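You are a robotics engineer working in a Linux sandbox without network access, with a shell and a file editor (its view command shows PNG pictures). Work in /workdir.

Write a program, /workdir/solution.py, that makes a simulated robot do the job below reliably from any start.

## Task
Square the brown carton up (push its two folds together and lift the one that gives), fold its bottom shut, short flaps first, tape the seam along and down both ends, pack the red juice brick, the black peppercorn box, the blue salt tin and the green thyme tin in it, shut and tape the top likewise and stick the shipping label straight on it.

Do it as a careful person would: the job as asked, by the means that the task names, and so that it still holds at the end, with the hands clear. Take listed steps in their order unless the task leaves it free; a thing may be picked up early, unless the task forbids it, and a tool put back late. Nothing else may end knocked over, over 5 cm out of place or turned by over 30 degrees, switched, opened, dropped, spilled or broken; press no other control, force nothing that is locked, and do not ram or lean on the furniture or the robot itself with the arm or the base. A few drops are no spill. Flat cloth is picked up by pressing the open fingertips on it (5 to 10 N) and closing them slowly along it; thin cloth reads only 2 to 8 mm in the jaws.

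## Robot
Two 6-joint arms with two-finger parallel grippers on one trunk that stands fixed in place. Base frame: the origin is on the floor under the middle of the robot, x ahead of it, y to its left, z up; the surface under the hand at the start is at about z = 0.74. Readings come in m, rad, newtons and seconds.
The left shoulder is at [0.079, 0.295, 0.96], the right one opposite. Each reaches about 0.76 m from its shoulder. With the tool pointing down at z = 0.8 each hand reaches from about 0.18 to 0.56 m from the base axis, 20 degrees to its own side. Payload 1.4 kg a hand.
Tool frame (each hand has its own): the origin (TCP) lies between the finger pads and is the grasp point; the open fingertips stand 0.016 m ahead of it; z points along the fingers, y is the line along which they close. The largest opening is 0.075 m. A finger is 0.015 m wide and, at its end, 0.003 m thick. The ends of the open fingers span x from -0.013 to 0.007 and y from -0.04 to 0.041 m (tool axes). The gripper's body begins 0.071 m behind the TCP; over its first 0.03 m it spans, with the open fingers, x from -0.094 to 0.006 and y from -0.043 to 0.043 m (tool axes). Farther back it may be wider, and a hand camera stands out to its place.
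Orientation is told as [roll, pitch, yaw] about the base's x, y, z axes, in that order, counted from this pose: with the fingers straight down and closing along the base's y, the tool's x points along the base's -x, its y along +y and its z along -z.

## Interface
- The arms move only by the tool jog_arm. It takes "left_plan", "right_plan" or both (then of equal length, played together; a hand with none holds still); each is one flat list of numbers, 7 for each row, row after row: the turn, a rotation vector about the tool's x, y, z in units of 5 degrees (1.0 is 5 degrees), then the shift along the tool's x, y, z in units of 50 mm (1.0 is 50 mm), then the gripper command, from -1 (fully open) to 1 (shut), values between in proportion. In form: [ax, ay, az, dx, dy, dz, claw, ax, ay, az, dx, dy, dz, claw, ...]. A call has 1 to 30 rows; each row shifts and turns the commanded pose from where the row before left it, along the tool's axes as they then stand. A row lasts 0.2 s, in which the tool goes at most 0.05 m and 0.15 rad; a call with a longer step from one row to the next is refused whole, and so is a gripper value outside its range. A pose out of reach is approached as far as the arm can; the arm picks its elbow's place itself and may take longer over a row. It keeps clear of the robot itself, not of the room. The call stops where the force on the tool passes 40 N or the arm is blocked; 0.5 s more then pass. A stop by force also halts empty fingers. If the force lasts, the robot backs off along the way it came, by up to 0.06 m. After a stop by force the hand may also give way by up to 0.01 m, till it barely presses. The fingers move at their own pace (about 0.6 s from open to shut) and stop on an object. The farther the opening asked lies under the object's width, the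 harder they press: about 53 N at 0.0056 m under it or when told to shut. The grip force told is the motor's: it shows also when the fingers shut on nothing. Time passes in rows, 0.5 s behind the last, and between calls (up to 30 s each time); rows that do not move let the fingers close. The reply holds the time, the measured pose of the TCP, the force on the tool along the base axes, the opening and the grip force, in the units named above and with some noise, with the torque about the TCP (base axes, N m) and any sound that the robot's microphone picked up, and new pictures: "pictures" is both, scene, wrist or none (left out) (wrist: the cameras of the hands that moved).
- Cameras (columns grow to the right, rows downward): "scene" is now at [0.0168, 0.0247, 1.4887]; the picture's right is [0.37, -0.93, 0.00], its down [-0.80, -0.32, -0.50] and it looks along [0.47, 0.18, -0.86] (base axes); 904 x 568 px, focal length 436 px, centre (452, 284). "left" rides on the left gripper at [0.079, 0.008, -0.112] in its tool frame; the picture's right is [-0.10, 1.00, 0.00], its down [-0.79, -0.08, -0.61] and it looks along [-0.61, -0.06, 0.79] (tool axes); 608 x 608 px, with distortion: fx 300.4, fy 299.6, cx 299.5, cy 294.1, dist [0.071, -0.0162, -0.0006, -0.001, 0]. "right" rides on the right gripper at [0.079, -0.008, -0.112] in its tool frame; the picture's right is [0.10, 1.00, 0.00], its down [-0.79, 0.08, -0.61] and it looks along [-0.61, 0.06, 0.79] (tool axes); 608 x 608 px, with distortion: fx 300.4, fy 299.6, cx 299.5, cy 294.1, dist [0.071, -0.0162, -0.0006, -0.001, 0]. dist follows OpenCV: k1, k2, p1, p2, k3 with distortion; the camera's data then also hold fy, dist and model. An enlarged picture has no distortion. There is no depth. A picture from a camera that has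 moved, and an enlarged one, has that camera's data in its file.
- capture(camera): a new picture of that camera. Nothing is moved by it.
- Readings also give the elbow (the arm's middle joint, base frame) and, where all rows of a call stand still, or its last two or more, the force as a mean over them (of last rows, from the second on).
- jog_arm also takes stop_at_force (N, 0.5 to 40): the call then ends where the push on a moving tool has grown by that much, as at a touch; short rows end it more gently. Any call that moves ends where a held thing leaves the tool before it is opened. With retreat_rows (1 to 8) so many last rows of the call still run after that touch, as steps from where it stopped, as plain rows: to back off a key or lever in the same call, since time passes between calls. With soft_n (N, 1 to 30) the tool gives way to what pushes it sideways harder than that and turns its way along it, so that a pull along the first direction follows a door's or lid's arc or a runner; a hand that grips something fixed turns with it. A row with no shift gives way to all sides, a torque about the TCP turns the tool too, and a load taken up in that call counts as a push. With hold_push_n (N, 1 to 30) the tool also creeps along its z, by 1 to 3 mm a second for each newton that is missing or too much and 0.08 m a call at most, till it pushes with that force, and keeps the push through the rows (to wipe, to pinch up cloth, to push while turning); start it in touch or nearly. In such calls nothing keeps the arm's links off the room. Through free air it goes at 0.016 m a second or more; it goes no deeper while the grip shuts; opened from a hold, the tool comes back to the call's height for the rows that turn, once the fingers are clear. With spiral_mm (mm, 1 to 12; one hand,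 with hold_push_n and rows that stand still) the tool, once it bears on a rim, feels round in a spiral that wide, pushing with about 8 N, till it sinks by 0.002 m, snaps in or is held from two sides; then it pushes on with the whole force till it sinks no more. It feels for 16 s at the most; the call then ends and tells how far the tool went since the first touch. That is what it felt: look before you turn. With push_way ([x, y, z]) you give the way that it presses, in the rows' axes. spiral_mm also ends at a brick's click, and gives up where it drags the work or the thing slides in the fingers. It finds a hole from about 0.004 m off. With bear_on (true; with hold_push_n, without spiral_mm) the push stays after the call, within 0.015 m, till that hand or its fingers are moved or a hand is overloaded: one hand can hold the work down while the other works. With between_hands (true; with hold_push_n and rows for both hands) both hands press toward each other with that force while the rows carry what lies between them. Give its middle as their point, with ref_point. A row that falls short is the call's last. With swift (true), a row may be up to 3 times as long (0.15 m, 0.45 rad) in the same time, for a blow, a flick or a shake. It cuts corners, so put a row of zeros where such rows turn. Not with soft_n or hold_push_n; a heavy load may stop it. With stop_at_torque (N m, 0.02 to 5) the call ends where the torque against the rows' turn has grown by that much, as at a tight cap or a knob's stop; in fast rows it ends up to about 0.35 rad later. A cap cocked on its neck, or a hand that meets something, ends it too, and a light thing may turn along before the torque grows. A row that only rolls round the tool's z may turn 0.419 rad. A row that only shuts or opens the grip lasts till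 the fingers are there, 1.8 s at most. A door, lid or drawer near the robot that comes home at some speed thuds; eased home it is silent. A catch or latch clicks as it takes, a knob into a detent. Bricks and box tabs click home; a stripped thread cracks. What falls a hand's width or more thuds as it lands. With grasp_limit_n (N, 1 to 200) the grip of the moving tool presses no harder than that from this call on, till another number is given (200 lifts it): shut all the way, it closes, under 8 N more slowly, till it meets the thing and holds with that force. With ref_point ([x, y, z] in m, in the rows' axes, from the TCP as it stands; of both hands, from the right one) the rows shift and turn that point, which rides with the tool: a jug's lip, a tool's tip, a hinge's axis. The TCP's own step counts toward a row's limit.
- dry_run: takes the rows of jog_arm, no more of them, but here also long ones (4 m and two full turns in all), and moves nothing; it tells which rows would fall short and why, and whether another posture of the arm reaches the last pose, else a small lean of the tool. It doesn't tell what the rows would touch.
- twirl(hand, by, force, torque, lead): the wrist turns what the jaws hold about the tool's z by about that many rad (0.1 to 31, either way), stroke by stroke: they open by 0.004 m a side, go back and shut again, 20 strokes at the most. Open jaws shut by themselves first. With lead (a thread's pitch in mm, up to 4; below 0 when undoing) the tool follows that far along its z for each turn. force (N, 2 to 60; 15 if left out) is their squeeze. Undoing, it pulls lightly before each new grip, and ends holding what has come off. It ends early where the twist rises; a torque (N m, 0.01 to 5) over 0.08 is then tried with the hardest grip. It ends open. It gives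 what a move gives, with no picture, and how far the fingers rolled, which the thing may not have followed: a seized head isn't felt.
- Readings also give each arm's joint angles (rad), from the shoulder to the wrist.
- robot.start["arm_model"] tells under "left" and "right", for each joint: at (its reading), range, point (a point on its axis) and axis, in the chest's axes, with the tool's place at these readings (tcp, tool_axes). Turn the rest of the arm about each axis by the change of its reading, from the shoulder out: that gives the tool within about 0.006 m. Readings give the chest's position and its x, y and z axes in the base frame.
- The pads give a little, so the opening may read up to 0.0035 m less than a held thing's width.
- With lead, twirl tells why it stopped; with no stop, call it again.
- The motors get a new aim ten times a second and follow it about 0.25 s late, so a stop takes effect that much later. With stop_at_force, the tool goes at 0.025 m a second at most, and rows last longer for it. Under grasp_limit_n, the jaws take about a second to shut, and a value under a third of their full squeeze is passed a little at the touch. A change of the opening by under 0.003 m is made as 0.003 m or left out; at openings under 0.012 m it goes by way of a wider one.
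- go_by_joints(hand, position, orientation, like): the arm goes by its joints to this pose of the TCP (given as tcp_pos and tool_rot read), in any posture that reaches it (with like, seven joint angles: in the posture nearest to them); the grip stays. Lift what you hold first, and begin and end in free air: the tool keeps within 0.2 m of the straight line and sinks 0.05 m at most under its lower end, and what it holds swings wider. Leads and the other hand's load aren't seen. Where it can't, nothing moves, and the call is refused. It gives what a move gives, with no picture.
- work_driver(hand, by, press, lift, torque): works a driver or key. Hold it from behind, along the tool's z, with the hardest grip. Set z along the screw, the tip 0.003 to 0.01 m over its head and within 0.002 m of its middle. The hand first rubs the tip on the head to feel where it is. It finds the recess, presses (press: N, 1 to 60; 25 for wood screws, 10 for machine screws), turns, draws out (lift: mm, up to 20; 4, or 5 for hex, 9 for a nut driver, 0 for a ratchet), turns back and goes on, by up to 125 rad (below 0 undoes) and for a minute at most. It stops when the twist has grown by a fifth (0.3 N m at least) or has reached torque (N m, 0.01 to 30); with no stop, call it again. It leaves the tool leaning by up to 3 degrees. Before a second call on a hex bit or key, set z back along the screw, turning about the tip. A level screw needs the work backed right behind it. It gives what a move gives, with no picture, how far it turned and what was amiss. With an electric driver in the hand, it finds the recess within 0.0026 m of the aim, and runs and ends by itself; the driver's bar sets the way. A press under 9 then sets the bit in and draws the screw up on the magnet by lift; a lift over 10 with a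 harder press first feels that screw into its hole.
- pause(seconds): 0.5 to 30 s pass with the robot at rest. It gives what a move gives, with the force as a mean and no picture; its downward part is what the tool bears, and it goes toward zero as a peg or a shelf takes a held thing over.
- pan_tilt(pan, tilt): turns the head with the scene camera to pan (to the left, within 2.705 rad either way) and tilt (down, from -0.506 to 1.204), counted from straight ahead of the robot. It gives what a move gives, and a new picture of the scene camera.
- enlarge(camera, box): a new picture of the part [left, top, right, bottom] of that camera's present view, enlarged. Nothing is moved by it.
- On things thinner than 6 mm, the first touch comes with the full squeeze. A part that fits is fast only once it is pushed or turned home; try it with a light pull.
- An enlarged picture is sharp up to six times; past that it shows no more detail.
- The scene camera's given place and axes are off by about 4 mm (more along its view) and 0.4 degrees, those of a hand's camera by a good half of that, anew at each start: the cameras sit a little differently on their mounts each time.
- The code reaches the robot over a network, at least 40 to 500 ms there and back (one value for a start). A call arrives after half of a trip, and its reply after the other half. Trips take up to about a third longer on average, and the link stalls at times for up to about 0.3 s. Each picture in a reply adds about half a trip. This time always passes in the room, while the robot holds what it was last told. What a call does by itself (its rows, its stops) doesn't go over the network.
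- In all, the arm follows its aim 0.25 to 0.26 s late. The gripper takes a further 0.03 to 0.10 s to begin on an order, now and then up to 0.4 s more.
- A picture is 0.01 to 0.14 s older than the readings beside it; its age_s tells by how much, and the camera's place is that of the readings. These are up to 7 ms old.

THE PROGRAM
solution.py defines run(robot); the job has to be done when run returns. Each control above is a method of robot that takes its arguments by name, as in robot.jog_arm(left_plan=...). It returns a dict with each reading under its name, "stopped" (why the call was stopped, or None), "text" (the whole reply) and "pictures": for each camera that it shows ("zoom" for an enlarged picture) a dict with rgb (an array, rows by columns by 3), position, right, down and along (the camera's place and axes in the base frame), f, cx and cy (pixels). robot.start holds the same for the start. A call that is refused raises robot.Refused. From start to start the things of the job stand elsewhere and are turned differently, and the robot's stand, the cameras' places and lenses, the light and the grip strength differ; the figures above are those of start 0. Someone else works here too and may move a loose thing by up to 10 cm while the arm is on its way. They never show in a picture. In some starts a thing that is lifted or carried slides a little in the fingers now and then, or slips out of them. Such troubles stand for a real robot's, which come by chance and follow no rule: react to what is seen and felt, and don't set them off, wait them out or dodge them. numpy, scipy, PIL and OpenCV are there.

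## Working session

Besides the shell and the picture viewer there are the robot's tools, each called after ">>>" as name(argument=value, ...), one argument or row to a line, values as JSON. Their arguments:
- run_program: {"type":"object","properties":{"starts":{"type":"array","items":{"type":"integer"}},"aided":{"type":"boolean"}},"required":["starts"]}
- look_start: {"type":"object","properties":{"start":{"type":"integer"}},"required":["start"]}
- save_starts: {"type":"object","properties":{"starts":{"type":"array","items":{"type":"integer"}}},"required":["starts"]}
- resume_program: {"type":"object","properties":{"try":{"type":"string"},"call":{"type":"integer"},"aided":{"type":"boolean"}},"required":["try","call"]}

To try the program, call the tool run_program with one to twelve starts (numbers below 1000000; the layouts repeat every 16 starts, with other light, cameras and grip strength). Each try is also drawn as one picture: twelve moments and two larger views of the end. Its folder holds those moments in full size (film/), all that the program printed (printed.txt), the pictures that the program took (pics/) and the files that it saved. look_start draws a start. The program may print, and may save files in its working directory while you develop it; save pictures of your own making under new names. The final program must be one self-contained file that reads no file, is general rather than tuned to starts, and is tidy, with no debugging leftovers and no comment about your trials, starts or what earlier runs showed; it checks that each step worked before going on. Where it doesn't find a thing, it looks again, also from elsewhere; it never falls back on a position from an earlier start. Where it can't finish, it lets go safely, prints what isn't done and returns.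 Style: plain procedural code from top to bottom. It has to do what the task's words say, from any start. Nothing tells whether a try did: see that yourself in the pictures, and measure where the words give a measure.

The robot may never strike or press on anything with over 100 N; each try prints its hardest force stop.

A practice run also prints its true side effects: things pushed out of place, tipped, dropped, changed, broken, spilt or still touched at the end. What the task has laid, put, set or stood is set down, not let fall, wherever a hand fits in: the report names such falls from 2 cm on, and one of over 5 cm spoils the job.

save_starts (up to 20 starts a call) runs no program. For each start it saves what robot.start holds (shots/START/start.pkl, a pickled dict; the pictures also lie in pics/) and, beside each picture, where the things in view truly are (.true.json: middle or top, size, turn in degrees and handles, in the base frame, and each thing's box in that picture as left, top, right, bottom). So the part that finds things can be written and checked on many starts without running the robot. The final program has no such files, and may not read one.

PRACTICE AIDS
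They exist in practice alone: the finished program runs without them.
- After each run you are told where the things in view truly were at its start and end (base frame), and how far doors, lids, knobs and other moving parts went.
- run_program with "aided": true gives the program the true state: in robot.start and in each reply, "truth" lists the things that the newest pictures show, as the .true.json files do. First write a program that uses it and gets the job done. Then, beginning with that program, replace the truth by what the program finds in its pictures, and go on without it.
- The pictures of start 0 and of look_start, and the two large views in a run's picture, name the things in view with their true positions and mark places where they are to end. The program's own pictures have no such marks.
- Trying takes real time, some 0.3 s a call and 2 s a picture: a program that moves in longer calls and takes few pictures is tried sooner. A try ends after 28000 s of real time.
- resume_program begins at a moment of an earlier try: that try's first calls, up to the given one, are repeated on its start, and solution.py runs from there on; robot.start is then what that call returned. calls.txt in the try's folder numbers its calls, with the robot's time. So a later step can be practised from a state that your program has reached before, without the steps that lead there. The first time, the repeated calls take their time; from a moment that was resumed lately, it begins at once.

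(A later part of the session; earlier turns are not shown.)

```bash
cd /workdir && cat src/c_find.py src/b_see.py | cut -c1-400 | head -c 29500
```

```text
# ---- the things, and where they are
LENGTH, WIDTH, HEIGHT, FLAP, BOARD = 0.21, 0.15, 0.106, 0.0755, 0.0035
LABEL = V(0.114, 0.076)
ITEMS = {'red juice brick': V(0.085, 0.048, 0.036), 'blue salt tin': V(0.052, 0.052, 0.04), 'green thyme tin': V(0.046, 0.046, 0.038), 'black peppercorn box': V(0.068, 0.044, 0.03)}
def offset(*p): return frame(np.eye(3), p)
def panels(K, skew=np.pi / 2, flaps=np.zeros((2, 4))):
    """The carton's boards as boxes: 4 walls (front, left, back, right), their bottom flaps, their top flaps."""
    d = V(-np.cos(skew), np.sin(skew), 0) * WIDTH / 2
    ring = [-X * LENGTH / 2 - d, X * LENGTH / 2 - d, X * LENGTH / 2 + d, -X * LENGTH / 2 + d]
    walls, lids = [], [[], []]
    for i in range(4):
        p, q = ring[i], ring[(i + 1) % 4]; u = unit(q - p); out = V(u[1], -u[0], 0); mid = (p + q + out * BOARD) / 2; h = HEIGHT / 2 - 0.004 * (i % 2)
        walls.append(box(K @ frame(np.transpose([u, Z, out]), mid), norm(q - p), 2 * h, BOARD))
        for end, up in enumerate((-1, 1)):
            c, s = np.cos(flaps[end][i]), np.sin(flaps[end][i]); v = c * up * Z - s * out
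            lids[end].append(box(K @ frame(np.transpose([u, v, c * up * out + s * Z]), mid + up * h * Z + v * FLAP / 2), norm(q - p) - 0.006, FLAP, BOARD))
    return walls + lids[0] + lids[1]
def lying(C, skew):
    """The frame of the carton lying on its front wall. C is that wall's frame: x toward the top flaps, y toward the left fold."""
    R = C[:3, [1, 2, 0]]
    return frame(R, C[:3, 3] + BOARD * Z + R @ V(-np.cos(skew), np.sin(skew), 0) * WIDTH / 2)
TOP = box(offset(0, 0, -0.012), 0.7, 0.95, 0.024)
LEAFLET = box(frame(ry(-60 * D), (0.076, 0, 0.132)), 0.305, 0.42, 0.003)
FEEDER, PEEL_BAR = box(offset(0.032, 0, -0.0375), 0.104, 0.12, 0.075), box(offset(-0.026, 0, -0.004), 0.014, 0.1, 0.008)
ROLL, HANDLE = box(offset(0.0345, 0.0075, 0), 0.108, 0.108, 0.048), box(offset(-0.089, -0.017, 0), 0.125, 0.019, 0.028)
SHEET = box(offset(0, -WIDTH / 2, 0.005), HEIGHT + 2 * FLAP, LENGTH + WIDTH, 0.01)
# For each kind: its colour, its height, its plates to scan for, its bodies, the turns to try, its obstacles.
KINDS = {'table': ('grey', 0, [TOP], solids([TOP]), np.arange(-60, 61, 2.5), [box(offset(0, 0, -0.1), 4, 4, 0.2), box(offset(0, 0.625, 0), 4, 0.3, 4), box(offset(0.5, 0, 0), 0.3, 4, 4), box(offset(0, -1.005, 0), 0.7, 1, 0.085)]),
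         'leaflet': ('white', 0, [LEAFLET], solids([LEAFLET]), np.arange(-30, 31, 5), [LEAFLET, box(offset(0.14, 0, 0.08), 0.1, 0.42, 0.16)]),
         'label': ('white', 0.075, [box(np.eye(4), *LABEL, 0)], solids([box(np.eye(4), *LABEL, 0.0005)]), np.arange(-60, 61, 8), [FEEDER, PEEL_BAR, box(offset(-0.045, 0, 0), 0.024, 0.08, 0.004)]),
         'gun': ('brown', 0.029, [ROLL, HANDLE], solids([ROLL], CYLINDER) + solids([HANDLE]), np.arange(0, 360, 6),
                 [box(offset(0.0345, 0.0075, 0), 0.11, 0.11, 0.058), box(offset(0.12, -0.03, 0), 0.07, 0.065, 0.058), box(offset(-0.09, -0.017, 0), 0.13, 0.024, 0.034)]),
         'carton': ('brown', 0, [SHEET], solids(panels(lying(np.eye(4), 2 * D), 2 * D)), np.arange(-90, 90, 4), [SHEET])}
def item_kinds(name):
    """The ways in which an item can rest on the table, the upright one first."""
    colour, size = name.split()[0], ITEMS[name]; round_ = name.endswith('tin')
    for R in (np.eye(3), rx(90 * D), ry(90 * D))[:3 - round_]:
        whole = box(np.eye(4), *np.abs(R @ size)); turns = [0] if round_ and R[2, 2] > 0.5 else np.arange(0, 180, 15)
        yield colour, whole[1][2], [whole], solids([box(frame(R, 0 * Z), *size)], CYLINDER if round_ else CORNERS), np.array(turns), [whole]
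def set_thing(name, T, kind=None):
    S['kind'][name] = kind = kind or S['kind'][name]; S['at'][name] = T = T if len(kind[4]) > 1 else offset(*T[:3, 3]); S['things'][name] = [(T @ B, half) for B, half in kind[5]]
def slots_show(pics, C):
    """How dark the slots between the flat carton's flaps are, if it lies in this frame."""
    lines = at(C, np.array([[(x * side, LENGTH / 2 - WIDTH + y, 0.012) for y in np.arange(-0.012, 0.0121, 0.001)] for x in np.arange(0.065, 0.12, 0.005) for side in (1, -1)]))
    light = np.vstack([sample(np.where(pic['hidden'], np.nan, tone(pic, 'white')), pixel(pic, lines), np.nan) for pic in pics])
    return np.nansum(np.median(light, 1) - light.min(1)) / max(np.isfinite(light).all(1).sum(), 1)
def without_others(name, pics):
    """These pictures with the other things hidden that stand up from the table."""
    others = [b for n in S['at'] if n not in (name, 'table') for b in solids(S['things'][n])]
    return [dict(pic, hidden=pic['hidden'] | paint(pic, others)) for pic in pics]
def kinds(name): return list(item_kinds(name)) if name in ITEMS else [KINDS[name]]
def likely(kind, pics, T, half):
    """The few frames in this rectangle where a thing of this kind is most likely to be, and how far off they may be."""
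    colour, height, plates, _, turns, _ = kind; margin = np.clip(max(half[1] for _, half in plates) / 8, 0.009, 0.02)
    return scan(pics, colour, plates, spread_over(frame(T[:3, :3], V(*T[:2, 3], TABLE + height)), half, margin), turns * D + heading(T[:3, 0]), margin), margin
def find(name, pics, T, half):
    """Search this rectangle for a thing: its frame, the share of its outline that is seen to fit, and its kind."""
    best = None, 0, None; pics = without_others(name, pics); half_turn = frame(rz(np.pi), -WIDTH * Y)
    doubts = {'carton': [half_turn], 'table': [offset(-0.05, 0, 0), offset(0.05, 0, 0)], 'leaflet': [offset(-0.09, 0, 0)]}.get(name, [])
    for kind in kinds(name):
        frames, margin = likely(kind, pics, T, half)
        for G, slack in itertools.product(frames + [G @ T for G in frames for T in doubts], (1.3 * margin, 2.2 * margin)):
            G, share = refine(pics, kind[0], kind[3], G, slack)
            if share > best[1] + 0.2 * (kind is not best[2]) and (name != 'carton' or slots_show(pics, G) > slots_show(pics, G @ half_turn)): best = G, share, kind
    return best
def views(hand, point, near, far, count=100000):
    """Free postures in which the hand's camera sees this point from between these distances."""
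    Q = S['rng'].uniform(LOW + V(0.5, 0.7, 0.6, 0.1, 0.15, 0.1), HIGH - V(0.9, 0.6, 0.3, 0.1, 0.15, 0.1), (count, 6))
    T = fk(hand, Q) @ S['mount'][hand]; v = point - T[:, :3, 3]; d = norm(v); v = unit(v)
    ok = (d > near) & (d < far) & (dot(v, T[:, :3, 2]) > np.cos(26 * D)) & (v[:, 2] < -0.55) & (dot(v, T[:, :3, 1]) < 0.1)
    ok &= np.min([box_gap(S['things']['plate'][0], point - v * d[:, None] * t) for t in np.linspace(0.2, 1, 9)], 0) > 0.03; Q = Q[ok]
    return Q[gap(hand, Q) > 0.05]
def look_at(point):
    """A picture of this point from the nearer hand's camera, clear of the fingers, or none."""
    hand = min(HANDS, key=lambda hand: norm(point - BASE[hand])); Q = views(hand, point, 0.25, 0.45)
    if not len(Q): return []
    T = fk(hand, Q) @ S['mount'][hand]; v = unit(point - T[:, :3, 3])
    travel(hand, Q[(norm(Q - S['aim'][hand]) * 0.1 + v[:, 2] + 1.5 * dot(v, T[:, :3, 1])).argmin()], 0.075, room=0.04)
    pic = look(hand); park(hand)
    return [pic]
def park(*hands):
    """Bring these hands, or both, out of the head's view of the table."""
    def park_one(hand):
        Q = np.array([(turn if hand == 'left' else -turn, back, 1.5, 1.25, 0, 0) for turn in (0.3, 0.15, 0, -0.15) for back in (-0.35, -0.55, -0.75)])
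        q = Q[np.minimum(gap(hand, Q, skip=['arm']), 0.045).argmax() if 'table' in S['at'] else 7]
        if norm(q - S['aim'][hand]) > 0.05: travel(hand, q)
    for hand in [hand for hand in hands or HANDS if attempt(park_one, hand)]: park_one(hand)
def looks(pics):
    """These pictures, then pictures with the head turned, then pictures of the table from the hands."""
    yield list(pics) or [look('scene')]
    park(); yield [turn_head(S['pan'] + turn, 1.1) for turn in (0.6, -0.6)] + [turn_head(S['pan'])]
    for x, y in ((-0.15, -0.3), (-0.2, 0.3), (0.1, -0.1), (-0.2, 0), (0.1, 0.3)) * ('table' in S['at']):
        pics = look_at(at(S['at']['table'], x, y, 0))
        if pics: yield pics
def middle_of(name):
    """The middle of a thing, and how far it reaches from there."""
    P = np.vstack([at(T, points) for T, points in solids(S['things'][name])]); middle = (P.min(0) + P.max(0)) / 2
    return middle, norm(P - middle).max()
SEEN = {'table': 0.45, 'leaflet': 0.5, 'carton': 0.4, 'label': 0.7, 'gun': 0.75}
def hunt(name, pics=()):
    """Search for a thing all over the table; a small one is made sure of in a close-up."""
    T, half = (S['at']['table'], TOP[1] - 0.03) if name != 'table' and 'table' in S['at'] else (place(0.45, -0.15, 0), V(0.35, 0.4))
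    for pics in looks(pics):
        for G in likely(kinds(name)[0], without_others(name, pics), T, half)[0] if name in (*ITEMS, 'gun') and 'q' not in pics[0] else [None]:
            G, share, kind = find(name, pics, T, half) if G is None else find(name, [close_up(G[:3, 3], 0.1 if name in ITEMS else 0.18)], G, V(0.036, 0.036))
            if share > 0.3 and ('q' in pics[0] or name in (*ITEMS, 'gun') and share < SEEN.get(name, 0.6)): G, share, kind = max(find(name, look_at(G[:3, 3]) or pics, G, V(0.08, 0.08)), (G, share, kind), key=lambda found: found[1])
            P('  hunt', name, round(share, 2))  # dev
            if share > SEEN.get(name, 0.6):
                versus(name, G)  # dev
                return set_thing(name, G, kind)
    raise Failed('the %s is not to be seen' % name)
def check(name, pics, slack=0.012, part=0.85):
    """Fit a thing near its last place; gives whether it is still there."""
    colour, _, _, bodies, _, _ = S['kind'][name]; T, share = refine(without_others(name, pics), colour, bodies, S['at'][name], slack, part)
    there = share > min(SEEN.get(name, 1), 0.6, part + 0.08)
    if there: set_thing(name, T)
    versus(name, T, '%.2f' % share)  # dev
    draw(pics[0], [[(T @ B, p) for B, p in bodies]], 'fit_%03d_%s.jpg' % (S['n'], name.split()[0]))  # dev
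    return there
def in_view(name, pic):
    """Whether little hides a thing's last place in this picture."""
    return sample(without_others(name, [pic])[0]['hidden'], pixel(pic, np.vstack([at(S['at'][name] @ B, points) for B, points in S['kind'][name][3]])), 1).mean() <= 0.25
def watch():
    """Look whether the loose things in view are still in their places, and find those that are not."""
    pic = look('scene'); pic['hidden'] |= paint(pic, solids(S['things']['carton']))
    for name in [name for name in S['at'] if name in (*ITEMS, 'gun') and in_view(name, pic)]:
        colour, _, _, bodies, _, _ = S['kind'][name]; T = S['at'][name]; G, share = refine(without_others(name, [pic]), colour, bodies, T, 0.01, 0.5)
        if share < 0.5 or norm((G - T)[:3, 3]) > 0.008:
            P('  watch', name, round(share, 2), np.round((G - T)[:3, 3], 3))  # dev
            locate(name)
def locate(name):
    """Measure closely where a thing is, and search for it if it is not at its last place."""
    for _ in range(3):
        middle, size = middle_of(name)
        if check(name, [close_up(middle, size + 0.03)]): return
        pics = look_at(middle)
        if pics and check(name, pics, 0.025): return
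        hunt(name)
    raise Failed('the %s cannot be made out' % name)
def calibrate_head():
    """Learn how the head's camera sits on its mount, from pictures of the flat carton with the head turned several ways."""
    C = S['at']['carton']; middle = at(C, SHEET[0][:3, 3]); bodies = KINDS['carton'][3]; pics = []
    for turn, tilt in ((0.6, 1.0), (0, 0.75), (-0.6, 1.0), (0, 1.2)):
        turn_head(heading(middle) + turn, tilt); pics.append(close_up(middle, 0.2))
    spread = np.r_[[0.35 * D] * 3, 0.003, 0.003, 0.005, 0.02, 0.02, 0.1]
    x, share = fit_outline(pics, 'brown', lambda x: [(slid(C, x[6:]) @ B, points) for B, points in bodies], np.zeros(9), spread, (24, 12, 6, 4, 4), lambda x, pic: pic['told'] @ nudge(x[:6]))
    if share > 0.5: S['head'] = x[:6]; set_thing('carton', slid(C, x[6:]))
    P('head', round(share, 2), np.round(x[:3] / D, 2), np.round(x[3:6] * 1e3, 1))  # dev
    turn_head(S['pan'])
    return share > 0.5
ARM_SPREAD = np.r_[V(1, 1, 1, 2.5, 2.5, 2.5) * D, [0.07] * 6, [0.6 * D] * 3, [0.006] * 3, [0.25 * D] * 3, [0.002] * 3]
def calibrate(hand, count=14):
    """Learn where the arm truly stands, from pictures of the flat carton that its camera takes in many postures."""
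    C = S['at']['carton']; bodies = [(C @ B, points) for B, points in KINDS['carton'][3]]; mount = S['mount'][hand]
    Q = views(hand, at(C, SHEET[0][:3, 3]), 0.27, 0.42, 300000); stops, pics = list(Q[:1]), []
    while len(stops) < min(count, len(Q)): stops.append(Q[np.min([norm((Q - q) * V(2, 2, 2, 1, 1, 0.7)) for q in stops], 0).argmax()])
    while stops:
        travel(hand, stops.pop(np.argmin([norm(q - S['aim'][hand]) for q in stops])), 0.075, room=0.04); pics.append(look(hand))
    park(hand)
    x, share = fit_outline(pics, 'brown', lambda x: bodies, np.zeros(24), ARM_SPREAD, (40, 40, 24, 12, 6, 4), lambda x, pic: links(hand, pic['q'], x)[0] @ mount @ nudge(x[18:]))
    P('calibrated', hand, len(Q), round(share, 2), np.round(x[:6] / D, 1), np.round(x[6:12], 2), np.round(x[12:15] / D, 1), np.round(x[15:18] * 1e3))  # dev
    if share > 0.5: S['fix'][hand] = x
    return share > 0.5
def survey():
    """Find the table and all that is on it, and learn the cameras' and the arms' errors."""
    S['pan'] = 0; S['things']['unseen'] = [box(offset(0, 0, TABLE), 3, 3, 0.08)]; park()
    hunt('carton', [turn_head(pan) for pan in (0.5, -0.6, 0)]); S['pan'] = heading(S['at']['carton'][:3, 3]) / 2
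    if not any(calibrate_head() or hunt('carton') for _ in range(3)): raise Failed('the head does not agree with its camera')
    pics = [turn_head(S['pan'] + turn) for turn in (0.5, -0.5, 0)]
    for name in ('table', 'leaflet', 'label'): hunt(name, pics)
    for hand in HANDS:
        for attempt in range(3):
            locate('carton'); before = S['at']['carton']; good = calibrate(hand); locate('carton')
            if good and norm((S['at']['carton'] - before)[:3, 3]) < 0.005: break
        else: raise Failed('the %s arm does not agree with its camera' % hand)
    for name in ('gun', *ITEMS): hunt(name)
    del S['things']['unseen']; S['home'] = dict(S['at']); set_carton(lying(S['at']['carton'], 2 * D), 2 * D, np.zeros((2, 4)))
# ---- pictures
CYLINDER = np.array([level(a * D) + z * Z for a in range(0, 360, 20) for z in (-1, 1)])
HUES = {'white': V(0, 0, 0.2), 'bright': V(0.4, 0.4, 0.2), 'grey': V(-0.9, 0, 1.2), 'red': V(0.18, -0.24, 0), 'green': V(-0.16, 0.38, -0.32), 'blue': V(-0.36, 0, 0.28), 'tape': V(1.05, -0.95, 0)}
def solids(boxes, form=CORNERS): return [(T, form * half) for T, half in boxes]
def camera_frame(p): return frame(Rotation.from_matrix(np.column_stack([p['right'], p['down'], p['along']])).as_matrix(), p['position'])
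def picture(p):
    """A picture freed of distortion, with its camera's frame and matrix."""
    M = np.array([[p['f'], 0, p['cx']], [0, p.get('fy', p['f']), p['cy']], [0, 0, 1]]); rgb = np.asarray(p['rgb'], np.uint8)
    if 'dist' in p: rgb = cv2.undistort(rgb, M, np.array(p['dist'], float))
    return {'rgb': rgb.astype(np.float32), 'T': camera_frame(p), 'M': M, 'hidden': np.zeros(rgb.shape[:2], np.uint8)}
def pixel(pic, P, T=None):
    p = at(inv(pic['T'] if T is None else T), P) @ pic['M'].T
    return p[..., :2] / np.maximum(p[..., 2:], 1e-3)
def sample(image, uv, border=0):
    uv = np.asarray(np.clip(uv, -1e4, 1e4), np.float32); flat = uv.reshape(len(uv), -1, 2)
    return cv2.remap(image, flat[..., 0], flat[..., 1], cv2.INTER_LINEAR, borderValue=border).reshape(uv.shape[:-1] + image.shape[2:])
def paint(pic, bodies):
    """The mask of what these convex bodies cover."""
    mask = np.zeros(pic['hidden'].shape, np.uint8)
    for T, points in bodies:
        P = at(T, points); P = P[at(inv(pic['T']), P)[:, 2] > 0.01]
        if len(P): cv2.fillConvexPoly(mask, cv2.convexHull(np.clip(pixel(pic, P) * 8, -1e5, 1e5).astype(np.int32)), 1, shift=3)
    return mask
def hide(pic, P, r):
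    """Mark what these balls hide."""
    for c, radius in zip(at(inv(pic['T']), P), r):
        if c[2] < 0.3 * norm(c) or norm(c) < 1.05 * radius: continue
        rim = (c + CYLINDER[::2, :2] @ axes(c, Y)[:, :2].T * radius / np.sqrt(1 - radius ** 2 / dot(c, c))) @ pic['M'].T
        if rim[:, 2].min() > 0.002: cv2.fillConvexPoly(pic['hidden'], (rim[:, :2] / rim[:, 2:]).astype(np.int32), 1)
def view(camera, p):
    """A picture with its camera's corrected place, and what the robot itself hides in it."""
    pic = picture(p); pic['told'] = pic['T']
    if camera == 'scene': pic['T'] = pic['T'] @ nudge(S['head'])
    else:
        pic['q'] = joints(camera); pic['T'] = pose(camera) @ inv(reading(camera)) @ pic['T'] @ nudge(S['fix'][camera][18:])
        pic['hidden'][max(0, int(p['cy'] + 0.42 * p['f'])):] = 1
    for hand in HANDS:
        P, r = balls(hand, joints(hand), opening(hand)); n = 2 * len(FINGER) if hand == camera else None
        hide(pic, P[:n], r[:n] + (0.003 if hand == camera else 0.008))
        if hand != camera: hide(pic, BASE[hand] + np.outer((-0.04, 0.02, 0.08), Z), [0.055] * 3)
    for T, half in S['things']['plate']: pic['hidden'] |= paint(pic, [(T, GRID * (half + 0.004) + z * half * Z) for z in (-1, 1)])
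    pic['hidden'][:5] = pic['hidden'][-5:] = pic['hidden'][:, :5] = pic['hidden'][:, -5:] = 1
    return pic
def look(camera): return view(camera, call('capture', camera=camera)['pictures'][camera])
def turn_head(pan, tilt=1.0):
    pic = view('scene', call('pan_tilt', pan=pan, tilt=tilt)['pictures']['scene']); S['eye'] = {k: pic[k] for k in ('T', 'M')}
    return pic
def close_up(point, half):
    """A picture from the head, enlarged to this many metres round the point."""
    size = V(*S['size']); r = half * S['eye']['M'][0, 0] / norm(point - S['eye']['T'][:3, 3])
    if (np.abs(pixel(S['eye'], point) - size / 2) + r > size / 2).any(): turn_head(heading(point))
    r = size * min(r / size[1], 0.5)
    u = np.clip(pixel(S['eye'], point), r, size - r)
    return view('scene', call('enlarge', camera='scene', box=[int(a) for a in np.r_[u - r, u + r]])['pictures']['zoom'])
def tone(pic, name):
    """How strongly each pixel shows this colour; the print on the items is filled in."""
    if name not in pic:
        c = cv2.GaussianBlur(pic['rgb'], (0, 0), 0.8) + 10; size = int(0.006 * pic['M'][0, 0] / (pic['T'][2, 3] - TABLE)) * 2 + 1
        image = np.float32(-0.2 * np.log(c.max(-1)) if name == 'black' else c @ V(1, 0, -1) / c.sum(-1) if name == 'brown' else np.log(c) @ HUES[name])
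        pic[name] = image if name in ('brown', 'white', 'bright', 'grey', 'tape') else cv2.morphologyEx(image, cv2.MORPH_CLOSE, cv2.getStructuringElement(cv2.MORPH_ELLIPSE, (size, size)))
    return pic[name]
def outline(pic, bodies, step=4):
    """Points on the bodies' common outline: whose they are, where on it, the outward direction in the picture, and their pixels."""
    whose, local, normal, uv = [], [], [], []
    for k, (T, points) in enumerate(bodies):
        c = pixel(pic, at(T, points)); ring = cv2.convexHull(c.astype(np.float32), returnPoints=False)[:, 0]
        for i, j in zip(ring, np.roll(ring, -1)):
            n = min(int(norm(c[j] - c[i]) / step + 0.5), 150)
            if not n: continue
            p = points[i] + (points[j] - points[i]) * ((np.arange(n) + 0.5) / n)[:, None]
            whose += [k] * n; local.append(p); uv.append(pixel(pic, at(T, p))); normal += [unit((c[j] - c[i])[::-1] * (1, -1))] * n
    if not whose: return np.zeros(0, int), np.zeros((0, 3)), np.zeros((0, 2)), np.zeros((0, 2))
    whose, local, normal, uv = np.array(whose), np.vstack(local), np.array(normal), np.vstack(uv)
    mask = paint(pic, bodies); rim = cv2.findContours(cv2.morphologyEx(mask, cv2.MORPH_CLOSE, np.ones((7, 7))), cv2.RETR_EXTERNAL, cv2.CHAIN_APPROX_SIMPLE)[0]
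    mask = cv2.drawContours(mask, rim, -1, 1, cv2.FILLED).astype(np.float32)
    free = (sample(mask, uv + 2 * normal) + sample(mask, uv + 6 * normal) < 0.3) & (sample(mask, uv - 4 * normal) > 0.5)
    return whose[free], local[free], normal[free], uv[free]
def edges(pic, image, uv, normal, reach):
    """Where, along each normal, the image steps down; by how much; and whether that line is in plain view."""
    w = max(2, reach // 4); t = np.arange(-reach - w, reach + w + 1.0)
    lines = uv[:, None] + t[:, None] * normal[:, None]
    run = np.cumsum(sample(image, lines), 1)
    fall = (2 * run[:, w:-w] - run[:, :-2 * w] - run[:, 2 * w:]) / w
    i = (fall * np.exp(-0.3 * (t[w:-w] / reach) ** 2))[:, 1:-1].argmax(1) + 1; k = np.arange(len(uv))
    a, b, c = fall[k, i - 1], fall[k, i], fall[k, i + 1]
    off = t[w + i] + 0.5 + np.clip(0.5 * (a - c) / np.minimum(a - 2 * b + c, -1e-6), -1, 1)
    return off, b, sample(pic['hidden'].astype(np.float32), lines, 1).max(1) < 0.5
def solve(misfit, x, spread, scale, times=3):
    """Robust least squares with a pull toward zero; spread is each unknown's likely size."""
    for _ in range(times):
        r = misfit(x); J = np.column_stack([misfit(x + 1e-3 * s * e) - r for s, e in zip(spread, np.eye(len(x)))]) / 1e-3
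        w = 1 / (1 + (r / scale) ** 2) ** 2 / scale ** 2
        x = x - spread * np.linalg.solve(J.T @ (J * w[:, None]) + np.eye(len(x)), J.T @ (w * r) + x / spread)
    return x
def fit_outline(pics, colour, shape, x, spread, reaches, camera=lambda x, pic: pic['T'], part=0.85):
    """Fit the unknowns x so that the outline of the bodies shape(x) lies on the edges of this colour; gives the share of it that does."""
    for reach in reaches:
        seen, strength, bodies, count, whole = [], [], shape(x), 0, 0
        for pic in pics:
            moved = dict(pic, T=camera(x, pic)); whose, local, normal, uv = outline(moved, bodies)
            if not len(uv): continue
            off, fall, clear = edges(pic, tone(pic, colour), uv, normal, reach); ok = clear & (fall > 0.03); count += clear.sum(); whole = max(whole, len(uv))
            seen.append((pic, whose[ok], local[ok], normal[ok], dot(uv[ok], normal[ok]) + off[ok])); strength += list(np.minimum(fall[ok] / 0.07, 1))
        if count < 12: return x, 0
        def misfit(x):
            T = np.array([b[0] for b in shape(x)])
            return np.concatenate([dot(pixel(pic, (T[k, :3, :3] @ p[..., None])[..., 0] + T[k, :3, 3], camera(x, pic)), n) - goal for pic, k, p, n, goal in seen])
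        x = solve(misfit, x, spread, reach / 2.5)
    return x, dot(np.abs(misfit(x)) < reach / 2, strength) / max(count, part * whole)
def slid(T, x):
    """A frame turned about the upright through its origin by x[2], and shifted by x[0] and x[1]."""
    return frame(rz(x[2]) @ T[:3, :3], T[:3, 3] + V(x[0], x[1], 0))
def scan(pics, colour, plates, spots, turns, margin):
    """The few frames, at these spots and turns, in which this colour best steps down across the rims of these plates."""
    rim = GRID[np.abs(GRID).max(1) > 0.99]; rim = np.vstack([rim, rim * np.where(np.abs(rim) < 1, 0.6, 1)])
    inner, outer = [np.vstack([at(T, rim * np.maximum(half + m, half / 4)) for T, half in plates]) for m in (-margin, margin)]
    score, seen = np.zeros((2, len(turns), len(spots)))
    for pic in pics:
        image = np.where(pic['hidden'], np.nan, cv2.GaussianBlur(tone(pic, colour), (0, 0), 1.5)).astype(np.float32)
        for k, turn in enumerate(turns):
            a, b = [sample(image, pixel(pic, spots[:, None] + P @ rz(turn).T), np.nan) for P in (inner, outer)]
            score[k] += np.nan_to_num(np.clip(a - b, -0.05, 0.3)).sum(1); seen[k] += np.isfinite(a - b).sum(1)
    best = []; score /= np.sqrt(seen + 1)
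    for _ in range(3):
        k, i = np.unravel_index(score.argmax(), score.shape); best.append(frame(rz(turns[k]), spots[i])); score[:, norm(spots - spots[i]) < 5 * margin] = -1
    return best
def refine(pics, colour, bodies, T, slack, part=0.85):
    """The frame near T in which the outline of these bodies fits the pictures, and the share of it that does."""
    pixels = max(pic['M'][0, 0] / norm(pic['T'][:3, 3] - T[:3, 3]) for pic in pics); size = max(norm(at(B, points)).max() for B, points in bodies)
    x, share = fit_outline(pics, colour, lambda x: [(slid(T, x) @ B, points) for B, points in bodies], np.zeros(3), V(slack, slack, slack / size) * 2, np.geomspace(max(slack * pixels, 6), max(0.004 * pixels, 4), 4).astype(int), part=part)
    return slid(T, x), share
def spread_over(T, half, step):
    """Points that cover this level rectangle."""
    return at(T, np.array(list(itertools.product(np.arange(-half[0], half[0], step), np.arange(-half[1], half[1], step), [0]))))
```

```bash
cd /workdir && cat src/h_pack.py src/i_label.py
```

```text
# ---- packing
FLOOR = TABLE + 2 * BOARD + 0.001
SLOTS = {'red juice brick': (-0.05, 0.034), 'black peppercorn box': (-0.05, -0.034), 'blue salt tin': (0.035, 0.034), 'green thyme tin': (0.035, -0.034)}
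def bending_ways(K, flaps, i, angle):
    boards = panels(K, S['skew'], flaps); F, half = boards.pop(8 + (i + 2) % 4)
    steps = [turned(flaps, 1, {i: a}) for a in np.linspace(flaps[1, i], angle * D, 9)]
    def way(*how):
        T = pinch(half[0], *how)
        return [shifted(T, -0.05 * T[:3, 2]), T]
    R, rating = pick('right', F, ways(way, (1, -1), (120, 105, 135), half[0] - V(0.012, 0.027), (1, -1)), 0.012, width=0.03, skip=['arm'], carton=boards); yield R, rating, steps
    pitches = [(p, q) for p in (0, -10, -20, -30) for q in (-20, -30)]
    L, rating = sweep('left', K, i, steps, 0.02, 0.058, pitches, ROLLS, (0, -0.02, 0.02), R, V(-0.04, 0, 0.13) if i % 2 else V(0, 0, 0.09), -1); yield L, rating, steps
def bend_flap(i, angle):
    """Hold the carton by the opposite top flap, and bend this one outward to this angle, from which it springs back."""
    K = S['K']; ((above, hold), _, steps), (L, _, _) = best(*bending_ways(K, S['flaps'], i, angle))
    pinch_flap('right', above, hold); travel('left', L[0], 0.02); follow(K, {'left': (i, L, 0.02, 5 if i % 2 else 7)}, steps, hold, -1)
    go('left', L[-3], L[-4], L[-5], L[-1]); push('right', hold, 0 * Z); jaws('right', 0.03); go('right', above)
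    set_carton(K, S['skew'], turned(steps[-1], 1, {i: angle / 2 * D}))
def bend(i, angle):
    work(lambda: bend_flap(i, angle), lambda: measure(1, some_flaps(1, [i], 10)) and S['flaps'][1, i] < -25 * D)
def item_grip(half, grasp, turn=0):
    """The hand's pose in an item's frame: the jaws close along its y, on its upper part."""
    lean, along, twist = grasp
    return frame(rz(turn * D), 0 * Z) @ tool(lean, twist, 180, (half[0] - half[1]) * along, 0, half[2] - 0.017)
def item_balls(half): return np.column_stack([np.vstack([CORNERS, CORNERS[::2] * V(1, 0, 1), CORNERS[::2] * V(0, 1, 1)]) * (half - 0.006), np.full(16, 0.006)])
def jaws_for(half): return min(2 * half[1] + 0.022, 0.075)
# A grasp is the fingers' lean, their place along the item and their twist; the awkward ones only serve to move an item.
GRASPS = [(lean, 0.5, 0) for lean in (0, 8, 15, 22, -8, 32)]
AWKWARD = [(lean, along, twist) for twist in (0, 14, -14) for along in (0.5, -1) for lean in (-24, 15, 28, 40)]
HOLDS = list(itertools.product(GRASPS, HANDS))
def taking_way(name, G, grasp, hand):
    """The best way down onto this item in this frame, by this grasp."""
    half = S['things'][name][0][1]; turns = range(0, 360, 20) if abs(half[0] - half[1]) < 0.001 else (0, 180)
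    return pick(hand, G, ways(lambda t: [shifted(item_grip(half, grasp, t), z * Z) for z in (0.08, 0)], turns), 0.008, width=jaws_for(half), skip=[name])
def take_item(name, grasp, hand):
    G, half = S['things'][name][0]; (_, grip), _ = best(taking_way(name, G, grasp, hand))[0]
    take(hand, name, inv(G) @ grip, jaws_for(half), 2 * half[1], 10); carry(hand, inv(item_grip(half, grasp)), item_balls(half)); S['load'][hand] = Z, 0 * Z
    go(hand, shifted(pose(hand), 0.08 * Z))
def any_grasp(name, G, hands=HANDS):
    """The best grasp and hand for this item in this frame, and their rating."""
    choices = [(grasp, hand) for grasp in GRASPS + AWKWARD for hand in hands]
    return search(lambda how: [taking_way(name, G, *how)[1]], choices, np.arange(len(choices)) * 0.005)
def bulk(name): return box(S['K'], LENGTH + 2 * BOARD, WIDTH + 2 * BOARD, HEIGHT) if name == 'carton' else S['things'][name][0]
def shoving_width(name): return min(2 * bulk(name)[1][1] - 0.025, 0.07)
def shoving_way(name, axis, far, force, hand):
    """The best way for both fingertips to push a thing so far with this force, on the side that faces away from this axis."""
    G, half = bulk(name); along = unit(force * V(1, 1, 0)); step = far * along; behind = G[:3, 3] - half[2] * Z - along * (dot(np.abs(axis @ G[:3, :3]), half) + 0.005) / dot(along, axis)
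    stops = (0, 0.015, 0.09), (0, 0.015, 0), *[(part, 0, 0) for part in np.linspace(0, 1, 3 + 2 * (far > 0.09))], (1, 0.015, 0), (1, 0.015, 0.045), (1, 0.015, 0.09)
    def way(pitch, roll, camera, height):
        R = rz(heading(axis)) @ rx(roll * D) @ aim_axes(pitch * D, 0, camera * D); flank = (2 - height) * half[2] * max(-np.tan(pitch * D), 0)
        return [frame(R, behind + part * step - (back + flank) * axis + height * half[2] * Z - up * unit(R[:, 2] - 0.5 * Z)) for part, back, up in stops]
    options = ways(way, (55, 45, 30, 15, 0, -10, -20), ROLLS, (0, 180), (0.7, 1, 1.35))
    # Fingers that lean back and aside at once bear unevenly on the thing's upper edge, and turn it.
    options[1].reshape(7, 7, 2, 3)[5:, 1:] += 0.005
    moving = [(np.array([shifted(T, part * step) for part, _, _ in stops]), half) for T, half in S['things'][name]]
    return pick(hand, np.eye(4), options, 0.004, 0.9 * force, width=shoving_width(name), skip={name} - {'carton'}, touch=['carton'], tips=8, carton=moving + S['things']['carton'] * (name != 'carton'))
def shove(name, axis, far, force, hand):
    """Push a thing along the table with about this force, harder while it lags, and sideways while it strays."""
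    (near, behind, *on, back, _, off), _ = best(shoving_way(name, axis, far, force, hand))[0]; step = (on[-1] - on[0])[:3, 3]; aside = np.cross(Z, axis); steer = 0
    P('  shove', name, hand, np.round(step, 3), round(_, 1))  # dev
    travel(hand, near, shoving_width(name)); go(hand, between(near, behind, 0.8)); servo(hand, behind, limit=5); part = 0.7
    for T in on:
        while True:
            push(hand, T, part * force + steer * norm(force) * aside, 0.04); lag = T[:3, 3] - tip(hand); steer = np.clip(steer + 6 * dot(lag, aside), -0.3, 0.3)
            P('    lag', np.round([dot(lag, axis), dot(lag, aside), lag[2]], 3), round(part, 2), round(steer, 2))  # dev
            if part > 1.35 or dot(lag, axis) < 0.004: break
            part += 0.12
    loc(on[-1], 'shoved')  # dev
    if name == 'carton': set_carton(shifted(S['K'], step), S['skew'], S['flaps'])
    else: set_thing(name, shifted(S['at'][name], step))
    push(hand, back, 0 * Z); go(hand, off)
def shove_item(name):
    """Push an item that cannot be gripped where it lies along the table, to where it can."""
    G, half = S['things'][name][0]; choices = [(level(a * D), far, 2 * level(a * D), hand) for far in (0.04, 0.08, 0.12) for a in range(0, 360, 15) for hand in HANDS]
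    def rate(how):
        T = shifted(G, how[0] * how[1]); yield min(inside(T[:3, 3]) - 0.04, clearance([(between(G, T, t), half) for t in (0.33, 0.67, 1)], name) + 0.004) / 0.008
        yield any_grasp(name, T)[1]
        yield shoving_way(name, *how)[1]
    shove(name, *search(rate, choices, [3 * how[1] for how in choices])[0]); park(); locate(name)
# About where the carton will stand open for packing.
PACKING = place(0.44, -0.03, 160 * D) @ offset(0, 0, HEIGHT / 2 + BOARD)
def handy(name, G):
    """How well an item in this frame can be taken while the carton stands open for packing."""
    things = S['things']; S['things'] = dict(things, carton=panels(PACKING, 90 * D, V((90, 90, 90, 90), (-45, -52, 0, 0)) * D))
    rating = min(box_gap(b, G[:3, 3])[0] for b in S['things']['carton']) / 0.08, search(lambda how: [taking_way(name, G, *how)[1]], HOLDS[:8], np.zeros(8))[1]; S['things'] = things
    return min(rating)
def aloof(G):
    """How well an item in this frame keeps out of the room that the opening will take up."""
    return min([box_gap(b, G[:3, 3])[0] for b in S['busy']], default=1) / 0.04 - 1
def move_item(name, work):
    """Set an item down on a free spot, far from the place of the work, and handy for packing if there is such a spot; else where the other hand can take it on."""
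    def carry_item():
        locate(name)
        if any_grasp(name, S['things'][name][0][0])[1] < 0: shove_item(name)
        G, half = S['things'][name][0]; grasps = {hand: any_grasp(name, G, [hand]) for hand in HANDS}; choices, prices = [], []
        def rate(how):
            T, grasp, hand = how
            yield min(grasps[hand][1] + 0.3, max(aloof(T), 0.3))
            yield min(inside(T[:3, 3]) - 0.04, clearance([(shifted(T, half[2] * Z), half), (T, half)], name) - 0.015) / 0.02
            yield taking_way(name, T, grasp, hand)[1]
            yield max(handy(name, T), 0.4)
            if aloof(T) < 0: yield max(0.05, *[taking_way(name, T, plain, OTHER[hand])[1] - 0.6 for plain in GRASPS[:3]])
        for ((grasp, hand), _), p in itertools.product(grasps.values(), spread_over(S['at']['table'] @ offset(0, 0, half[2]), TOP[1], 0.025)):
            for turn in (0, 0.6, -0.6)[:1 + 2 * int(half[0] > half[1])] * int(0.22 < norm((p - BASE[hand])[:2]) < 0.56):
                choices.append((frame(rz(heading(p - BASE['left' if p[1] > -0.15 else 'right']) + turn), p), grasp, hand))
                prices.append(0.5 - min(norm(p[:2] - work[:2, 3]), 0.45) + 0.02 * min((GRASPS + AWKWARD).index(grasp), 8) + 0.03 * (hand == 'right'))
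        (goal, grasp, hand), rating = search(rate, choices, prices); (_, down), _ = best(taking_way(name, goal, grasp, hand))[0]
        P('  item', name, hand, np.round(G[:2, 3], 3), np.round(goal[:2, 3], 3), grasp, round(rating, 2))  # dev
        if rating < 0: raise Failed('there is no free spot for the %s' % name)
        take_item(name, grasp, hand); _, G, T = S['taken'][hand]; S['taken'][hand] = name, down @ inv(T) @ G, down; put_back(hand)
    def seen():
        park(); locate(name)
        return True
    persist(carry_item, seen, 4, strict=True)
def plan_room(rate, choices, prices):
    """The best choice, its rating, and the items that have to be moved for it, if that helps much."""
    choice, rating = search(rate, choices, prices); items = {name: S['things'].pop(name) for name in ITEMS if name in S['things'] and rating < 0.75}; in_the_way = []
    other, better = search(rate, choices, prices) if items else (choice, rating)
    if better > rating + 0.25:
        choice, rating = other, better
        for name in items:
            S['things'][name] = items[name]
            if search(rate, [choice], [0])[1] < rating - 0.15: in_the_way.append(name); del S['things'][name]
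    S['things'].update(items)
    return choice, rating, in_the_way
def make_room(rate, choices, prices):
    """The best of these frames for the carton and its rating, with the items moved out of its way."""
    choice, rating, in_the_way = plan_room(rate, choices, prices)
    for name in in_the_way: move_item(name, choice)
    return choice, rating
def floor(): return frame(rz(heading(np.sign(S['K'][0, 0]) * S['K'][:3, 0])), V(*S['K'][:2, 3], FLOOR))
def slots(name):
    """The places for an item, on the carton's floor or on what is packed, and their prices; its own corner is cheapest."""
    own = V(*SLOTS[name], 0); free = [V(x, y, 0) for x in (-0.065, -0.05, -0.025, 0, 0.02, 0.035, 0.05, 0.065) for y in (0.034, -0.034)]
    tops = [at(inv(floor()), at(T, 0, 0, half[2])) for T, half in S['packed'].values() if T[2, 3] < FLOOR + 0.03]
    return free + tops, [(norm(p - own) > 0) * 0.3 + norm(p - own) for p in free] + [0.55] * len(tops)
def packing_ways(name, slot, grasp, hand):
    """The best way to take this item by this grasp, and to set it on this place in the carton."""
    G, half = S['things'][name][0]; grip = item_grip(half, grasp)
    yield taking_way(name, G, grasp, hand)
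    def way(tilt, pitch, turn, du, lean):
        T = frame(rx(tilt * D) @ ry(pitch * D) @ rz(turn * D), slot + V(du, 0, half[2] + 0.015)) @ grip; entry, mouth = tool(lean, 0, 180, -0.06, 0, 0.207), tool(lean, 0, 180, -0.02, 0, 0.152)
        over = shifted(T, V(0, -T[1, 2] * 0.03, 0.04))
        return [entry, mouth, between(mouth, over, 0.6), over, T]
    options = ways(way, np.copysign(V(12, 17, 22), slot[1]), (0, 6, -6, 12), (0, 10, -10), (0, 0.006, -0.006), (15, 25)); carry(hand, inv(grip), item_balls(half))
    rated = pick(hand, floor(), options, 0.01, width=2 * half[1] + 0.008, skip=[name]); carry(hand, None, None)
    yield rated
def put_in(name):
    """Take an item gently, and set it down in its corner of the carton."""
    def plan(): return search(lambda how: (r for _, r in packing_ways(name, slot, *how)), HOLDS, [0.02 * GRASPS.index(grasp) + 0.2 * (grasp[0] > 30) + 0.1 * HANDS.index(hand) for grasp, hand in HOLDS])
    def fit(slot): return search(lambda grasp: [list(packing_ways(name, slot, grasp, 'left'))[1][1]], GRASPS[:3], np.arange(3) * 0.1)[1]
    def lower():
        go(hand, way[1]); servo(hand, way[1], 1); go(hand, *way[2:4], speed=0.08); servo(hand, way[3], limit=6)
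        go(hand, way[4], speed=0.05); push(hand, shifted(way[4], -0.012 * Z), -3 * Z); T = pose(hand) @ inv(item_grip(half, grasp))
        loc(np.eye(4), name)  # dev
        if T[2, 3] > FLOOR + slot[2] + half[2] + 0.022 or opening(hand) < half[1]: raise Failed('the %s does not get to the bottom' % name)
        release(hand, 2 * half[1] + 0.01); S['packed'][name] = frame(rz(heading(T[:3, 0])), V(*T[:2, 3], FLOOR + slot[2] + half[2])), half
        P('   item', TR.get(name), np.round(T[:3, 3], 3))  # dev
    locate(name); slot = search(lambda slot: [fit(slot) + 0.75], *slots(name))[0]; room = fit(slot); (grasp, hand), rating = plan()
    P('  slot', name, slot, round(room, 2), hand, grasp, round(rating, 2))  # dev
    if rating < min(0.5, room - 0.25): move_item(name, S['K']); (grasp, hand), rating = plan()
    _, (way, _) = best(*packing_ways(name, slot, grasp, hand)); half = S['things'][name][0][1]
    take_item(name, grasp, hand); travel(hand, way[0], speed=0.15); trouble = attempt(lower)
    go(hand, *[T for T in way[:0:-1] if T[2, 3] > tip(hand)[2] - 0.015], way[0])
    if trouble: raise Failed(trouble)
# The items' red and blue against their green, as logarithms, beyond those of the card.
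TINTS = {None: (0, 0), 'red juice brick': (0.7, 0.3), 'black peppercorn box': (-0.2, 0.28), 'blue salt tin': (-0.55, 0.6), 'green thyme tin': (-0.5, 0)}
def seen_inside(pic):
    """The boxes round the items that show on the carton's floor."""
    F = floor() @ offset(-0.09, -0.07, 0); grid = np.stack(np.meshgrid(np.arange(180), np.arange(140), [34]), -1)[:, :, 0] / 1000; found = {}
    tint = np.log(sample(cv2.GaussianBlur(pic['rgb'], (0, 0), 1.5), pixel(pic, at(F, grid))) + 4); tint = tint[..., ::2] - tint[..., 1:2]; tint -= np.median(tint, (0, 1))
    nearest = norm(tint[:, :, None] - np.array(list(TINTS.values()))).argmin(-1); taken = np.zeros(nearest.shape, np.uint8)
    for name in ITEMS:
        mask = np.uint8(cv2.blur(np.float32(nearest == list(TINTS).index(name)) * (1 - taken), (15, 15)) > 0.4)
        for rim in cv2.findContours(mask, cv2.RETR_EXTERNAL, cv2.CHAIN_APPROX_SIMPLE)[0]:
            if cv2.contourArea(rim) < 650: continue
            middle, size, turn = cv2.minAreaRect(rim); height = ITEMS[name][2]; cv2.drawContours(taken, [rim], -1, 1, cv2.FILLED); cv2.drawContours(taken, [rim], -1, 1, 7)
            found[name] = box(F @ frame(rz(turn * D), V(*middle, height * 500) / 1000), *V(*size) / 1000, height)
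    return found
def is_packed(name):
    """Look into the carton, and note where the items have come to lie."""
    park(); seen = seen_inside(close_up(S['K'][:3, 3], 0.14))
    P('  inside', *[(n[:3], np.round(at(inv(floor()), T[:3, 3])[:2], 3), np.round(half[:2] * 2, 3)) for n, (T, half) in seen.items()])  # dev
    for n in seen.keys() & {name, *S['packed']}:
        if n not in S['packed'] or S['packed'][n][0][2, 3] < FLOOR + 0.045: S['packed'][n] = seen[n]; S['at'].pop(n, None); S['things'].pop(n, None)
    S['things']['packed'] = list(S['packed'].values())
    return measure() and name in S['packed']
def pack():
    """Spread the top flaps that are in the way, and put the items in."""
    S['packed'] = {}; bend(sides(S['K'], (0, 2))[0], -85); bend(ends(S['K'])[0], -110)
    mark('spread')  # dev
    for name in SLOTS: work(lambda: put_in(name), lambda: is_packed(name))
    del S['things']['packed']
# ---- the label
def label_grip(lean, slant, camera, x, z):
    """A pose in the label's frame with the jaws on its near end, slanted to its length."""
    return tool(lean, slant, camera, 0.016 - LABEL[0] / 2 + x, 0, z)
def label_spot():
    """The frame that the label is to have on the left half of the top."""
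    return seam(S['K']) @ frame(rz(np.pi), -0.032 * Y)
def label_ways(slant, camera):
    """The left hand's ways to peel the label off and to lay it down, far end first."""
    free = LABEL[0] - 0.016; peel = (-0.045, 0), (0, 0), (-0.005, 0.03), (-0.03, 0.09)
    lay = [(free - np.sqrt(free ** 2 - min(z, 0.05) ** 2), z) for z in (0.075, 0.05, 0.035, 0.02, 0.006)] + [(-0.04, 0.015)]
    yield pick('left', S['at']['label'], ways(lambda lean: [label_grip(lean, slant, camera, *p) for p in peel], (70, 65, 60, 52)), 0.01, width=0.03, touch=['label'])
    yield pick('left', label_spot(), ways(lambda lean: [label_grip(lean, slant, camera, *p) for p in lay], (62, 56, 50)), 0.006, width=0, touch=['carton'])
def best_label_grip():
    grips = list(itertools.product(range(-45, 46, 5), (90, -90))); del S['things']['label'][2:]
    return search(lambda how: (r for _, r in label_ways(*how)), grips, [abs(slant) / 60 for slant, _ in grips])
def dabs(*places):
    """The right hand's poses over and on these places of the label."""
    options = ways(lambda lean, toward, camera: [tool(lean, toward, camera, x, y, z) for x, y in places for z in (0.025, 0)], (12, 5), (90, 45, 0, 135), range(0, 360, 45))
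    return best(pick('right', label_spot(), options, 0.015, width=0.03, touch=['carton']))[0][0].reshape(-1, 2, 4, 4)
def lay_label():
    """Peel the label off its feeder, lay it on the carton, and hold it there while the fingers let go."""
    locate('label'); slant, camera = best_label_grip()[0]; ((near, grip, *lift), _), ((above, *lay, off), _) = best(*label_ways(slant, camera))
    travel('left', near, 0.03); servo('left', near); was = S['at']['label']; pic = close_up(was[:3, 3], 0.1)
    if in_view('label', pic) and (not check('label', [pic], 0.012, 0.5) or norm((S['at']['label'] - was)[:3, 3]) > 0.006): raise Failed('the label is not where it was')
    del S['things']['label'][2:]; go('left', grip, speed=0.05); servo('left', grip, limit=5); jaws('left', 0); go('left', *lift, speed=0.06)
    lab('lifted')  # dev
    carry('left', np.eye(4), np.array([(x, 0, z, 0.03) for x in (-0.015, 0.015) for z in (0.04, 0.07)])); travel('left', above, speed=0.15); carry('left', None, None); servo('left', above)
    lab('above')  # dev
    if check('label', [close_up(was[:3, 3], 0.1)]): raise Failed('the label has stayed on its feeder')
    R = axes(above[:3, 2], label_spot()[:3, :3] @ level((90 + slant) * D))[:, [2, 0, 1]] @ ry(5 * D) @ rz(-slant * D); held = frame(R, tip('left')) @ offset(LABEL[0] / 2 - 0.016, 0, 0)
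    T, share = refine([close_up(held[:3, 3], 0.12)], 'white', KINDS['label'][3], held, 0.02, 0.5)
    P('  label held', round(share, 2), np.round(at(inv(held), T[:3, 3]), 3), round(heading((inv(held) @ T)[:3, 0]) / D, 1))  # dev
    if share > 0.6: *lay, off = held @ inv(T) @ np.array([*lay, off])
    go('left', *lay, speed=0.04); servo('left', lay[-1], limit=5); (over, hold), = dabs((0.035, 0))
    lab('laid')  # dev
    travel('right', over, 0.03); servo('right', shifted(hold, 0.012 * Z)); push('right', hold, -6 * Z)
    play({'left': bear('left', shifted(lay[-1], 0.004 * Z))}, widths={'left': 0.014}); go('left', off, speed=0.04); park('left'); lift_off('right', hold, 0.03 * Z)
    lab('free')  # dev
def label_lies():
    """Look whether the label lies straight on the top."""
    measure(); goal = label_spot(); T, share = refine([close_up(goal[:3, 3], 0.14)], 'white', KINDS['label'][3], goal, 0.02)
    P('  label lies', round(share, 2), np.round(at(inv(goal), T[:3, 3]), 3), round(heading((inv(goal) @ T)[:3, 0]) / D, 1))  # dev
    return share > 0.5 and norm((T - goal)[:3, 0]) < 10 * D
def stick_label():
    persist(lay_label, label_lies); spots = dabs(*[(x, y) for x in (0.035, 0, -0.035) for y in (0.015, -0.015)]); travel('right', spots[0][0], 0.03)
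    for over, on in spots: go('right', over); push('right', on, -5 * Z); push('right', over, 0 * Z)
    lab('dabbed')  # dev
    if not label_lies(): raise Failed('the label does not lie straight')
def lab(tag):  # dev
    T = label_spot(); t = truth().get('shipping label')
    P('   label', tag, t and (np.round(at(inv(T), t['centre']), 3), round(t['yaw'] + 90 - heading(T[:3, 0]) / D), t['tilt'], t['foot_top_z']), 'tip', np.round(at(inv(T), tip('left')), 3), np.round(felt('left'), 1), opening('left'))
```

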